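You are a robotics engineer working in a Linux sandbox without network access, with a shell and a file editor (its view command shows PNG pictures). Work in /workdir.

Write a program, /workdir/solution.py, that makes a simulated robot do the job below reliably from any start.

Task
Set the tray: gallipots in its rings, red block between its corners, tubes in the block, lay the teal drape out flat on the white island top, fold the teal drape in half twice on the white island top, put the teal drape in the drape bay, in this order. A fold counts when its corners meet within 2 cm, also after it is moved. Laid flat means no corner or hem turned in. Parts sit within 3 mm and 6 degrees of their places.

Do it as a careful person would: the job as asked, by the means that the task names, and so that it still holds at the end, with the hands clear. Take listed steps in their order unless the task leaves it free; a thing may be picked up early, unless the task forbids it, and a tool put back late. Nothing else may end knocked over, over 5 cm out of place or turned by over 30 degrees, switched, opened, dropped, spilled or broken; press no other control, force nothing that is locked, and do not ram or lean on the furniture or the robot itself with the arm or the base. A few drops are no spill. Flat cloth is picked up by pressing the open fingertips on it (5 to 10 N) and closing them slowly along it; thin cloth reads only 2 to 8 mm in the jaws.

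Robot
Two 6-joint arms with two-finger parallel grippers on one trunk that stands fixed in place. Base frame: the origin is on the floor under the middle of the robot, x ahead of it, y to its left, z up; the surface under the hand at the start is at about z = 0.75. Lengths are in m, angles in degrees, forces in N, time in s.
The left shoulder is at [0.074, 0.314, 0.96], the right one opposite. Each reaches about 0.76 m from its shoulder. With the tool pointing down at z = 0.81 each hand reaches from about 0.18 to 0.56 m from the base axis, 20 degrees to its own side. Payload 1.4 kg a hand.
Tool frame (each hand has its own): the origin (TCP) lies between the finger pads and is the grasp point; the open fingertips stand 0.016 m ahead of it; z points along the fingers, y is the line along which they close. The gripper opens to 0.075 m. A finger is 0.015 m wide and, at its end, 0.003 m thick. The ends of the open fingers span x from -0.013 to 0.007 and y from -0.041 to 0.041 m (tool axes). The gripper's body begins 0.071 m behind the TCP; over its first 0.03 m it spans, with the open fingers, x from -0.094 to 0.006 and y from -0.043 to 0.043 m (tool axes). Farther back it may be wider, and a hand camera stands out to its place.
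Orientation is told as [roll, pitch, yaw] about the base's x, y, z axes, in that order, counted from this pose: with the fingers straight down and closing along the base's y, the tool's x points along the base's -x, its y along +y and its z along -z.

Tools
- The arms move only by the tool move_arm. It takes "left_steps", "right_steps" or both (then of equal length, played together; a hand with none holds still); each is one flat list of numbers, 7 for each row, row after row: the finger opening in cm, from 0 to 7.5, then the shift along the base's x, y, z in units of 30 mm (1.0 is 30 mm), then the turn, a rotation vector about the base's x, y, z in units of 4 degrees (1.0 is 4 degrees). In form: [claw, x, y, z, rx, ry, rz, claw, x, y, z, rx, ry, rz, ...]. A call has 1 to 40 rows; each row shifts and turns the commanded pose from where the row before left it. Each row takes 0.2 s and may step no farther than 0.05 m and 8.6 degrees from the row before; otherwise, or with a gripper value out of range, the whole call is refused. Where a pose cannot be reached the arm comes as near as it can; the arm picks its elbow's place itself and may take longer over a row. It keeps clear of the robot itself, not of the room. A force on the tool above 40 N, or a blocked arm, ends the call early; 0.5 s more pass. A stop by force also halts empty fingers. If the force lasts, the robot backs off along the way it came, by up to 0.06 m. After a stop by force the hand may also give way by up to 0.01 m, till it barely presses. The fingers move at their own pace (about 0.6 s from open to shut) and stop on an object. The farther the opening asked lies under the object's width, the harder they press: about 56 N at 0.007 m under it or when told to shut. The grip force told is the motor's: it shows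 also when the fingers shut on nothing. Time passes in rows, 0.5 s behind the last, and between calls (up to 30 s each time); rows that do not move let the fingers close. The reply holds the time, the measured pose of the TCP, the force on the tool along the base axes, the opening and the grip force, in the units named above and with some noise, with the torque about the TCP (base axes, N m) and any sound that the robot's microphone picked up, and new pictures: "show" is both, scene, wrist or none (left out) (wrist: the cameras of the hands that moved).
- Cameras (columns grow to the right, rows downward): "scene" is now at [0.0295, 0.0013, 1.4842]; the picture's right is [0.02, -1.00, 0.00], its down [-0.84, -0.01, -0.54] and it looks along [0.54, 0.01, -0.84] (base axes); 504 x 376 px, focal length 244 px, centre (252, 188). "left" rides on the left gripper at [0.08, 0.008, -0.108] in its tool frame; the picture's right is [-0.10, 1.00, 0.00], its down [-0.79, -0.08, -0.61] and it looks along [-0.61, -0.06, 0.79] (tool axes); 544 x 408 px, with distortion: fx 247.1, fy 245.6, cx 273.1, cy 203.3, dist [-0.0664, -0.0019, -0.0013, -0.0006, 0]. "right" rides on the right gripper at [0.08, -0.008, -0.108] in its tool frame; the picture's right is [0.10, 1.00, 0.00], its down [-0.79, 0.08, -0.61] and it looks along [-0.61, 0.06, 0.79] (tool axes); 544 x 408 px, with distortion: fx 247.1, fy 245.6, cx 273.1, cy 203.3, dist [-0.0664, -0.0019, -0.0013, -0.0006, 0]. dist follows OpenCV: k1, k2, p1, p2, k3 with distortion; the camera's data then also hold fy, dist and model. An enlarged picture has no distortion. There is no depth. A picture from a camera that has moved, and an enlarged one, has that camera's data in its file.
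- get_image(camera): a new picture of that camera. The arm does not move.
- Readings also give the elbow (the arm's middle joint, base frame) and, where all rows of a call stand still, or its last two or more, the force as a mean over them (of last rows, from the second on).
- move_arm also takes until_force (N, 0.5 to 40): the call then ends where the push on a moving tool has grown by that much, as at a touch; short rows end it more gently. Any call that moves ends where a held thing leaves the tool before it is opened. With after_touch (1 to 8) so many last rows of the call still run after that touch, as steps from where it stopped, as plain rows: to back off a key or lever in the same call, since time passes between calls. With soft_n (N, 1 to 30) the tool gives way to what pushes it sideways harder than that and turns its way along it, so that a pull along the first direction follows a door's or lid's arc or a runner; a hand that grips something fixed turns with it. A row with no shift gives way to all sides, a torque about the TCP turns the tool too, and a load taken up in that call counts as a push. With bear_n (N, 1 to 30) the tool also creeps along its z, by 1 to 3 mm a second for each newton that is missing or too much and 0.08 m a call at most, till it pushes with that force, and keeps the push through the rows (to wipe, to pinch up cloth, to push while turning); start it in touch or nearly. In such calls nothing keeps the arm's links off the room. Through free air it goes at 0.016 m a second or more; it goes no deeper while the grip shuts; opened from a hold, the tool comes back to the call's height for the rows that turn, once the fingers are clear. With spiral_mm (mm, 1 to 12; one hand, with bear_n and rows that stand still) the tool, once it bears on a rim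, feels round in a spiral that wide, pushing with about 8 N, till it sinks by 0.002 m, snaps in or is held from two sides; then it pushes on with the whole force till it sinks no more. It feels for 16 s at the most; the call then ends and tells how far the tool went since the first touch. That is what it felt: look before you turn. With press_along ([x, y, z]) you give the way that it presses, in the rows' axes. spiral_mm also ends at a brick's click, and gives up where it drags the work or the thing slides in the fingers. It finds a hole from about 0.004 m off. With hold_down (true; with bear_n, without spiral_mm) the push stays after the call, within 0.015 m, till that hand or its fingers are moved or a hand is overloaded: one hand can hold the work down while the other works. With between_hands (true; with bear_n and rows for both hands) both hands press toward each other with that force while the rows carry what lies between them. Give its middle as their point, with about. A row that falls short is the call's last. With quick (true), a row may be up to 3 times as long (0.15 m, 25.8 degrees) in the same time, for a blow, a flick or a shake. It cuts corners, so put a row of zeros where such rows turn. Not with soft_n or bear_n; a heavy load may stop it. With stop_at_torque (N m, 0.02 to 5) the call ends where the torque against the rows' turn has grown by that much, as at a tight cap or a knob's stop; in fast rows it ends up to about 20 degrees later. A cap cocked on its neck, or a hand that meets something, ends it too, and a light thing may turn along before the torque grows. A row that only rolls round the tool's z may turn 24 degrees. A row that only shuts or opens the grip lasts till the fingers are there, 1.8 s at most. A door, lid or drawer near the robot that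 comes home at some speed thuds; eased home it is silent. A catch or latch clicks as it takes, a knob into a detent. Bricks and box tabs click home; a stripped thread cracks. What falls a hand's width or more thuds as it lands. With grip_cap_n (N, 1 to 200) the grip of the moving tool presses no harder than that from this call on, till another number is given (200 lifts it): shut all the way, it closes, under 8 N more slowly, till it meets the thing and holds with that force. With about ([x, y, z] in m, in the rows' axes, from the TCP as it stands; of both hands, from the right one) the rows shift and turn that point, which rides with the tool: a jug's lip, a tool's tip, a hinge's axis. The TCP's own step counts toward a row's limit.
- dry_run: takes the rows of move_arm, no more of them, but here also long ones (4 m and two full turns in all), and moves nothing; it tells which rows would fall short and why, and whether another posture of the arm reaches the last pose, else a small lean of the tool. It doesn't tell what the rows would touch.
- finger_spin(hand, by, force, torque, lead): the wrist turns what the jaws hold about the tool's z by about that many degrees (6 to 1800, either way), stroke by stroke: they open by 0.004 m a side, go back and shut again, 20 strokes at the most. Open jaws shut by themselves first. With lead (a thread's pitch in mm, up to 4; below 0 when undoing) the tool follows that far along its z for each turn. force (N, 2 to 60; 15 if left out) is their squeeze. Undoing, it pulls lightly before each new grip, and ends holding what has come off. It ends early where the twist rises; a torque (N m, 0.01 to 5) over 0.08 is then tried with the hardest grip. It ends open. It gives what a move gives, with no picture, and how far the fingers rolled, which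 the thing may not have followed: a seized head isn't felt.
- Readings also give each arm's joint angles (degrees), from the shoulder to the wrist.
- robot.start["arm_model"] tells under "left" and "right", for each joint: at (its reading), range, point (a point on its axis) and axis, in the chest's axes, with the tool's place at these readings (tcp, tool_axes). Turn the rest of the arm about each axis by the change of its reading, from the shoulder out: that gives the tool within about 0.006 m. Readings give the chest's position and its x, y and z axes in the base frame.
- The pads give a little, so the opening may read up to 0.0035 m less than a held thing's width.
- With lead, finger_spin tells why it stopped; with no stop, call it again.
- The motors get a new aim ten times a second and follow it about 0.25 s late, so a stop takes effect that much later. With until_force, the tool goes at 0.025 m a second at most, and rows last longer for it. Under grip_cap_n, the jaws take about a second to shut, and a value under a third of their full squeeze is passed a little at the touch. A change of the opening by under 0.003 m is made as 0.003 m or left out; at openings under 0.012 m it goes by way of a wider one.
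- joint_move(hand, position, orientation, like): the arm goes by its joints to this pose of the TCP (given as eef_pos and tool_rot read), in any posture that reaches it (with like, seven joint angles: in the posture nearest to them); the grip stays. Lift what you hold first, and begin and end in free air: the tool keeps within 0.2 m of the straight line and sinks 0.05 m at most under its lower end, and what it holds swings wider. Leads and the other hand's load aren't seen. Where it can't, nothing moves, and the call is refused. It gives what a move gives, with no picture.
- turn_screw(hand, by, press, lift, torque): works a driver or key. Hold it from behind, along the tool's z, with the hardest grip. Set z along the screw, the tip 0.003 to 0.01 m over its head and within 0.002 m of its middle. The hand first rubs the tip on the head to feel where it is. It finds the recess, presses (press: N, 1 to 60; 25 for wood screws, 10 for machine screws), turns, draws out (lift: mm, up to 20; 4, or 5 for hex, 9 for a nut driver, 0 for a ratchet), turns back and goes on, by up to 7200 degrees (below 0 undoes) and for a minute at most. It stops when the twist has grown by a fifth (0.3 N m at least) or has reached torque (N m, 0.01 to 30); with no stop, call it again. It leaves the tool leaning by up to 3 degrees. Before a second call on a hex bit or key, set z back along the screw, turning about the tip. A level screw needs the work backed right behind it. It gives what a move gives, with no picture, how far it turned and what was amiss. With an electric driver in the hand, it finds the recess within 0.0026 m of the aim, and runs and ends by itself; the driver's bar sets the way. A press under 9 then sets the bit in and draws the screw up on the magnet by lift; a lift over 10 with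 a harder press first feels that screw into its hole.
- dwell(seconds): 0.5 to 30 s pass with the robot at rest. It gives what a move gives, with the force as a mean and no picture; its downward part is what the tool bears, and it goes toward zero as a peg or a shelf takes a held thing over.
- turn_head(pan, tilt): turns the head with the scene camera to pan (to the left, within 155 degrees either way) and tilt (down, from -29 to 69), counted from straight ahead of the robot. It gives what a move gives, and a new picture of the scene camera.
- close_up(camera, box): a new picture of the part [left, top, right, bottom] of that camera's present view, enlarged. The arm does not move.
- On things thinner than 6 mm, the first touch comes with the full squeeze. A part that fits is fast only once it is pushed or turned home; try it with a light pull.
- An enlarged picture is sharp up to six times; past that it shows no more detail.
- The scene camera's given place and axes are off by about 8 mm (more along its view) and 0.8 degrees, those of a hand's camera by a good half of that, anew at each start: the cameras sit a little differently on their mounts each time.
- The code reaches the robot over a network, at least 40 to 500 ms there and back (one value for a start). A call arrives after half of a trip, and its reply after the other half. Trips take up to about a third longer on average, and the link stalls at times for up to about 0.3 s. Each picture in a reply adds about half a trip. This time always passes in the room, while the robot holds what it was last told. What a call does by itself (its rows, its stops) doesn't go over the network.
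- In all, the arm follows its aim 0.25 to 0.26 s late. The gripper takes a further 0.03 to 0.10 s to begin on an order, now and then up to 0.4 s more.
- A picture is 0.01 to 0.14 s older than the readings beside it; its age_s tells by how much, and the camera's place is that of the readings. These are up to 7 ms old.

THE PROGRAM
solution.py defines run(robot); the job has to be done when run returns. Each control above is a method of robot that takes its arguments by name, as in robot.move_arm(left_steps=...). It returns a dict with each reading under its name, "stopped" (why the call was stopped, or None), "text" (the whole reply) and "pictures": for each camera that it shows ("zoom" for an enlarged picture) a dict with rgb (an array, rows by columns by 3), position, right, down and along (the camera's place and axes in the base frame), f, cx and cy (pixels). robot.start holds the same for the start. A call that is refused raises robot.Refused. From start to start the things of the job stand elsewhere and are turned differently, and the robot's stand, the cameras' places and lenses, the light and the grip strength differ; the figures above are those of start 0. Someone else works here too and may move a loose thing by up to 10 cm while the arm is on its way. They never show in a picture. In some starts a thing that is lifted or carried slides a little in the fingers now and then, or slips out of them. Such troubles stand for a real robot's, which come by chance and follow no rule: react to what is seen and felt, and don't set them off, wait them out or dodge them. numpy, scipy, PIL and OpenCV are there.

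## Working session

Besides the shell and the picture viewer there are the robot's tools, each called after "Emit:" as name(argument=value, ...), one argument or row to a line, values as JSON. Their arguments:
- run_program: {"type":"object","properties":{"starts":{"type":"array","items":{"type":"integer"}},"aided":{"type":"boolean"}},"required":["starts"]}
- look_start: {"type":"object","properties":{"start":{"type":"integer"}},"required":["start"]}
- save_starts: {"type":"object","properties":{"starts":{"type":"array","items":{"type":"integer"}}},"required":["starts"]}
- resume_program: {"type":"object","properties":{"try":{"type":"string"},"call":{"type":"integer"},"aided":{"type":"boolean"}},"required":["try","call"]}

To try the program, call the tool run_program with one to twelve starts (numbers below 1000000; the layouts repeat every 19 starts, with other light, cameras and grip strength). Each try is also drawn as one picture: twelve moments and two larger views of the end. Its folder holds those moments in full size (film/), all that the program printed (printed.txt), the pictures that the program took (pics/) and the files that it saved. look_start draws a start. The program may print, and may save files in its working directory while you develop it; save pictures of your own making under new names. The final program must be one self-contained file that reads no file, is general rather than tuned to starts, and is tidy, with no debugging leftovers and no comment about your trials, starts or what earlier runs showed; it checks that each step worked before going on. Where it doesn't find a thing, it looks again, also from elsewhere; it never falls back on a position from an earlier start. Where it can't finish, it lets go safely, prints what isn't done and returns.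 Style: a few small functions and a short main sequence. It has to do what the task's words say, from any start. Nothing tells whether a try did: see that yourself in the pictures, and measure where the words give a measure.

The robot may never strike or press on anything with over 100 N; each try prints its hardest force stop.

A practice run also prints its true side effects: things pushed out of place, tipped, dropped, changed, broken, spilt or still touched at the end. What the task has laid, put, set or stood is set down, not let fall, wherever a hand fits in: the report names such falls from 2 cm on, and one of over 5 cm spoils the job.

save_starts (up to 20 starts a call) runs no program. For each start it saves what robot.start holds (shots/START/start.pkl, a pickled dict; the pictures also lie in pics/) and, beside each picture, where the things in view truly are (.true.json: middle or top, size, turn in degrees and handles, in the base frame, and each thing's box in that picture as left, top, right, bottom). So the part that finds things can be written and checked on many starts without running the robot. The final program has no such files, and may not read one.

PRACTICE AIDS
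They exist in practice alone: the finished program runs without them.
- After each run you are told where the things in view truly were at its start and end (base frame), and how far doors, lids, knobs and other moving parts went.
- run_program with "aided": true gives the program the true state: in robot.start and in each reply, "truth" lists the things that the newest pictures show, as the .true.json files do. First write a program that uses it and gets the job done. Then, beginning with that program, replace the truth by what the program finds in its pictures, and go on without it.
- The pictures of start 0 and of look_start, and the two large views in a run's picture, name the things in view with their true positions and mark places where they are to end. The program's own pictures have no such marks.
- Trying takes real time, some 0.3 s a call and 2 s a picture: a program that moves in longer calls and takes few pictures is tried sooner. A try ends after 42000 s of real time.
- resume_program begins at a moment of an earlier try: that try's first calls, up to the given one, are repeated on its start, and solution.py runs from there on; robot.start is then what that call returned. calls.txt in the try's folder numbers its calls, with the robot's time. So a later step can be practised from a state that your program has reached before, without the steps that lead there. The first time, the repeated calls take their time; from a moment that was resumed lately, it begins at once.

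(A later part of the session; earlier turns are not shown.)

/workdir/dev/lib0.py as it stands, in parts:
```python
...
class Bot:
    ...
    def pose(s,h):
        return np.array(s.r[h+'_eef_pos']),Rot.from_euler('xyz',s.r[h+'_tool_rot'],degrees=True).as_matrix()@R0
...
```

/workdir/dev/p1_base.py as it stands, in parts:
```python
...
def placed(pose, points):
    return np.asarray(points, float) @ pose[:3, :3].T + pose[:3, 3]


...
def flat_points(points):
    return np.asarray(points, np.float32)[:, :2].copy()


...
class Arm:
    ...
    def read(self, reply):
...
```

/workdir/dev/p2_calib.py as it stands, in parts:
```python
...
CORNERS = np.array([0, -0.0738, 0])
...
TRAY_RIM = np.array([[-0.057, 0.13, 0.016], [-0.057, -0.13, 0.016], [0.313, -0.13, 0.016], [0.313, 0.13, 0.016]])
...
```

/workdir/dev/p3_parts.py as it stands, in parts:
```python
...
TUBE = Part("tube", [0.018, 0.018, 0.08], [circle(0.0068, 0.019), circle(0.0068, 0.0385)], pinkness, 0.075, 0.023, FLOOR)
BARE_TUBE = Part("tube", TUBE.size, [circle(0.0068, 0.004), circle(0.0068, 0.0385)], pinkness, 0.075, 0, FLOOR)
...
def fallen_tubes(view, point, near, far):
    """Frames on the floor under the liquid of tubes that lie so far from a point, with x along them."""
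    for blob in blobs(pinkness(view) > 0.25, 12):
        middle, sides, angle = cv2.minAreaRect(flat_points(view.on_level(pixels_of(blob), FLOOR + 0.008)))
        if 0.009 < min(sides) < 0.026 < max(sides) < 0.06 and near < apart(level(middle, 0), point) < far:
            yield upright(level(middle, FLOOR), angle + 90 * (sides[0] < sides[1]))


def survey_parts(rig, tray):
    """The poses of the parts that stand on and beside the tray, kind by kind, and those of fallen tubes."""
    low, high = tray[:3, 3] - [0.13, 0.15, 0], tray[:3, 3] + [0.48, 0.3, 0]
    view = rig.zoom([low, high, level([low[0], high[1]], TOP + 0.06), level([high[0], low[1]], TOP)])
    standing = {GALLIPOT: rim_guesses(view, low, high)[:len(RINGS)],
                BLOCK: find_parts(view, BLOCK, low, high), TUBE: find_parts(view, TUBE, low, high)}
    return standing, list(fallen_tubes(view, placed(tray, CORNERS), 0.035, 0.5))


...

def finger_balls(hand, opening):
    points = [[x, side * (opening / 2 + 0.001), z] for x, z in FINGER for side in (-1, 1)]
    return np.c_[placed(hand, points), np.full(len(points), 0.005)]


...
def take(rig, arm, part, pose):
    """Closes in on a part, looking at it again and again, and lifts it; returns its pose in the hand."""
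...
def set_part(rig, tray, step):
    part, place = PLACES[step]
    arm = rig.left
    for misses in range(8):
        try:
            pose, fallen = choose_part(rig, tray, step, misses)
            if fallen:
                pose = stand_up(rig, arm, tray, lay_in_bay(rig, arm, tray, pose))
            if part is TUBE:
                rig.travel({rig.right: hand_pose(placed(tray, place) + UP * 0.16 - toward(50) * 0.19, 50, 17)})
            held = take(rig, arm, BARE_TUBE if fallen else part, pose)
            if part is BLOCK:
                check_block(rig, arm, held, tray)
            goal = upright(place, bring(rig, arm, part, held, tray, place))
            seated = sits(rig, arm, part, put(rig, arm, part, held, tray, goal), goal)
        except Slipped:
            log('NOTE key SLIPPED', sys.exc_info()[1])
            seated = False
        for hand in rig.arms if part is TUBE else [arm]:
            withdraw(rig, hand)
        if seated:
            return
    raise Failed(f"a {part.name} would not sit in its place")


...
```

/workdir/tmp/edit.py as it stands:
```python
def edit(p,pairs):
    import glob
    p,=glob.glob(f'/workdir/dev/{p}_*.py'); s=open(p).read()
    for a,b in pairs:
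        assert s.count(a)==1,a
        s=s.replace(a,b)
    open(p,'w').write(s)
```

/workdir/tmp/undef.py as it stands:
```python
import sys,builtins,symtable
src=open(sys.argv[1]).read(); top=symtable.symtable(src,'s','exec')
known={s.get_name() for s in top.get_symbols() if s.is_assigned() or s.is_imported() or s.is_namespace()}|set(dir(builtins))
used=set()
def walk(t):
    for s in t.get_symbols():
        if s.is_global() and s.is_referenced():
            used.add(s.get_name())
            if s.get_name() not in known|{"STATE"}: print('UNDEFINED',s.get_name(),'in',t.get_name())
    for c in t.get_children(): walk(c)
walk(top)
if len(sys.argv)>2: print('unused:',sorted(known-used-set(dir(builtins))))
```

```bash
cd /workdir && cat dev/e51.py; for d in runs/172_start*; do echo == $d; grep "NOTE key\|FAILED\|DROP" $d/log.txt | cut -c1-200; done
```

```text
def tubes(): return [(mm(t['centre']),t['tilt']) for t in TRUTH['flushing tube']]
_bring=bring; DROPPED=[]
def bring(rig,arm,part,held,tray,place):
    if part is TUBE and tuple(place) not in DROPPED:
        DROPPED.append(tuple(place)); f=np.random.uniform(0.3,1.0)
        p=arm.point; q=placed(tray,place); bearing=arm.bearing
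        end=shifted(arm.pose,level((q-p)*f,0.015),UP*np.radians(-55)*f)
        rig.move({arm:[end]},speed=0.12); rig.grip([arm],0.03); rig.move({arm:[shifted(end,UP*0.04)]},speed=0.2)
        rig.look(arm); log('NOTE key DROP',round(f,2),tubes()); raise Slipped('test')
    return _bring(rig,arm,part,held,tray,place)
_lay=lay_in_bay
def lay_in_bay(rig,arm,tray,lying):
    log('NOTE key fallen',_N[0],mm(lying[:2,3]),round(heading(lying[:3,0])),tubes()); return _lay(rig,arm,tray,lying)
JOB[:]=JOB[:1]
== runs/172_start237
NOTE key obstacle l 0.0 85
NOTE key obstacle l 0.0 87
NOTE key holes 89 0.48
NOTE key DROP 0.35 [([449, 167, 794], 0), ([571, 266, 794], 0)]
NOTE key SLIPPED test
NOTE key SLIPPED the tube is not where it was seen
NOTE key SLIPPED the tube is not where it was seen
NOTE key fallen 150 [468, 170] 23 [([449, 167, 794], 0), ([571, 266, 794], 0)]
NOTE key lying 152 None
NOTE key SLIPPED the tube does not lie where it was seen
NOTE key fallen 158 [467, 171] 16 [([449, 167, 794], 0), ([571, 266, 794], 0)]
NOTE key lying 160 None
NOTE key SLIPPED the tube does not lie where it was seen
NOTE key fallen 166 [468, 170] 23 [([449, 167, 794], 0), ([571, 266, 794], 0)]
NOTE key lying 168 None
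NOTE key SLIPPED the tube does not lie where it was seen
NOTE key fallen 174 [467, 170] 23 [([449, 167, 794], 0), ([571, 266, 794], 0)]
NOTE key lying 176 None
NOTE key SLIPPED the tube does not lie where it was seen
NOTE key fallen 182 [467, 170] 23 [([449, 167, 794], 0), ([571, 266, 794], 0)]
NOTE key lying 184 None
NOTE key SLIPPED the tube does not lie where it was seen
NOTE FAILED Failed('a tube would not sit in its place') [('run', 2109), ('attempt', 2097), ('set_tray', 1301), ('set_part', 1296)]
== runs/172_start239
NOTE key nudge
NOTE key holes 124 0.25
NOTE key DROP 0.37 [([475, 320, 794], 0), ([622, 407, 794], 0)]
NOTE key SLIPPED test
NOTE key DROP 0.94 [([301, 138, 799], 0), ([331, 191, 763], 89)]
NOTE key SLIPPED test
NOTE FAILED Failed('no free tube was found') [('run', 2109), ('attempt', 2097), ('set_tray', 1301), ('set_part', 1279), ('choose_part', 976)]
== runs/172_start244
NOTE key SLIPPED the red block is not where it was seen
NOTE key holes 111 0.42
NOTE key nudge
NOTE key nudge
NOTE key nudge
NOTE key DROP 0.67 [([375, 182, 794], 1), ([576, 358, 794], 0)]
NOTE key SLIPPED test
NOTE key SLIPPED the tube is not where it was seen
NOTE key DROP 0.9 [([299, 90, 799], 0), ([331, 144, 794], 0)]
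NOTE key SLIPPED test
NOTE key SLIPPED the tube is not where it was seen
NOTE key SLIPPED the tube is not where it was seen
NOTE key SLIPPED the tube is not where it was seen
NOTE key SLIPPED the tube is not where it was seen
NOTE key SLIPPED the tube is not where it was seen
NOTE key SLIPPED the tube is not where it was seen
NOTE key SLIPPED the tube is not where it was seen
NOTE FAILED Failed('a tube would not sit in its place') [('run', 2109), ('attempt', 2097), ('set_tray', 1301), ('set_part', 1296)]
== runs/172_start249
NOTE key obstacle l 0.004 101
NOTE key obstacle l 0.003 102
NOTE key obstacle l 0.003 104
NOTE key holes 106 0.41
NOTE key DROP 0.42 [([458, 201, 794], 0), ([609, 334, 794], 0)]
NOTE key SLIPPED test
NOTE key DROP 0.46 [([300, 39, 799], 0), ([443, 174, 763], 89)]
NOTE key SLIPPED test
NOTE key fallen 217 [278, 50] 91 [([300, 39, 799], 0), ([443, 174, 763], 89)]
NOTE key lying 219 None
NOTE key SLIPPED the tube does not lie where it was seen
NOTE key fallen 225 [278, 50] 90 [([300, 39, 799], 0), ([443, 174, 763], 89)]
NOTE key lying 227 None
NOTE key SLIPPED the tube does not lie where it was seen
NOTE key fallen 233 [278, 50] 90 [([300, 39, 799], 0), ([443, 174, 763], 89)]
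NOTE key lying 235 ([289, 57], [11, 7], 0)
NOTE key obstacle l -0.006 237
NOTE key obstacle l -0.01 238
NOTE key obstacle l -0.009 239
NOTE key pinched 0.0 [38, 4, 14]
NOTE key obstacle l -0.02 241
NOTE key SLIPPED the tube is not in the fingers
NOTE key fallen 248 [467, 194] 59 [([303, 40, 799], 38), ([442, 173, 763], 89)]
NOTE key lying 250 ([464, 201], [-3, 7], -1)
NOTE key pinched 0.0159 [0, 0, -1]
NOTE key lying 262 ([434, 184], [-5, 2], 1)
NOTE key cap 0.047 0.0 [-2, 3, 3]
NOTE key cap -0.047 0.017 [1, 0, 2]
NOTE key stand [-1, -1, -3] [0.1 0.3 0.5]
NOTE FAILED Failed('the tube does not go into its place') [('run', 2109), ('attempt', 2097), ('set_tray', 1301), ('set_part', 1288), ('put', 1229)]
NOTE key obstacle l -0.018 457
== runs/172_start250
NOTE key obstacle l -0.012 104
NOTE key obstacle l -0.012 105
NOTE key obstacle l -0.011 106
NOTE key obstacle l -0.011 108
NOTE key holes 110 0.41
NOTE key DROP 0.32 [([542, 291, 763], 89), ([673, 450, 794], 0)]
NOTE key SLIPPED test
NOTE key fallen 187 [296, 153] 94 [([542, 291, 763], 89), ([349, 138, 799], 0)]
NOTE key lying 189 None
NOTE key SLIPPED the tube does not lie where it was seen
NOTE key fallen 195 [296, 154] 91 [([542, 291, 763], 89), ([349, 138, 799], 0)]
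NOTE key lying 197 None
NOTE key SLIPPED the tube does not lie where it was seen
NOTE key fallen 203 [523, 321] 88 [([542, 291, 763], 89), ([349, 138, 799], 0)]
NOTE key lying 205 ([529, 326], [6, 5], 0)
NOTE key pinched 0.0156 [2, 0, -1]
NOTE key lying 217 ([449, 289], [-7, 1], 2)
NOTE key cap 0.047 0.0 [0, 2, 3]
NOTE key cap -0.047 0.0169 [0, 0, 2]
NOTE key stand [-3, -1, -3] [-0.2  1.1 -0.2]
NOTE key DROP 0.7 [([428, 209, 771], 102), ([349, 138, 799], 0)]
NOTE key SLIPPED test
NOTE key fallen 253 [297, 154] 88 [([428, 209, 771], 102), ([349, 138, 799], 0)]
NOTE key lying 255 None
NOTE key SLIPPED the tube does not lie where it was seen
NOTE key fallen 261 [297, 153] 91 [([428, 209, 771], 102), ([349, 138, 799], 0)]
NOTE key lying 263 None
NOTE key SLIPPED the tube does not lie where it was seen
NOTE key fallen 269 [399, 217] 15 [([428, 209, 771], 102), ([349, 138, 799], 0)]
NOTE key lying 271 ([398, 214], [-1, -3], 5)
NOTE key pinched 0.0156 [-5, 8, 10]
NOTE key lying 283 ([450, 290], [-6, 2], 0)
NOTE key cap 0.047 0.0172 [-1, 0, 3]
NOTE key stand [-4, -1, 2] [-0.4  1.2  0.3]
== runs/172_start251
NOTE key SLIPPED the gallipot is not where it was seen
NOTE key obstacle l -0.001 102
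NOTE key obstacle l -0.001 104
NOTE key holes 106 0.8
NOTE key DROP 0.89 [([417, 34, 773], 105), ([596, 345, 794], 0)]
NOTE key SLIPPED test
NOTE key SLIPPED the tube is not where it was seen
NOTE key SLIPPED the tube is not where it was seen
NOTE key SLIPPED the tube is not where it was seen
NOTE key fallen 223 [319, 54] 91 [([417, 34, 773], 105), ([350, 40, 799], 0)]
NOTE key lying 225 None
NOTE key SLIPPED the tube does not lie where it was seen
NOTE key fallen 231 [319, 54] 92 [([417, 34, 773], 105), ([350, 40, 799], 0)]
NOTE key lying 233 None
NOTE key SLIPPED the tube does not lie where it was seen
NOTE key fallen 239 [319, 54] 91 [([417, 34, 773], 105), ([350, 40, 799], 0)]
NOTE key lying 241 None
NOTE key SLIPPED the tube does not lie where it was seen
NOTE key fallen 247 [318, 54] 91 [([417, 34, 773], 105), ([350, 40, 799], 0)]
NOTE key lying 249 None
NOTE key SLIPPED the tube does not lie where it was seen
NOTE key fallen 255 [319, 54] 91 [([417, 34, 773], 105), ([350, 40, 799], 0)]
NOTE key lying 257 None
NOTE key SLIPPED the tube does not lie where it was seen
NOTE FAILED Failed('a tube would not sit in its place') [('run', 2109), ('attempt', 2097), ('set_tray', 1301), ('set_part', 1296)]
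```

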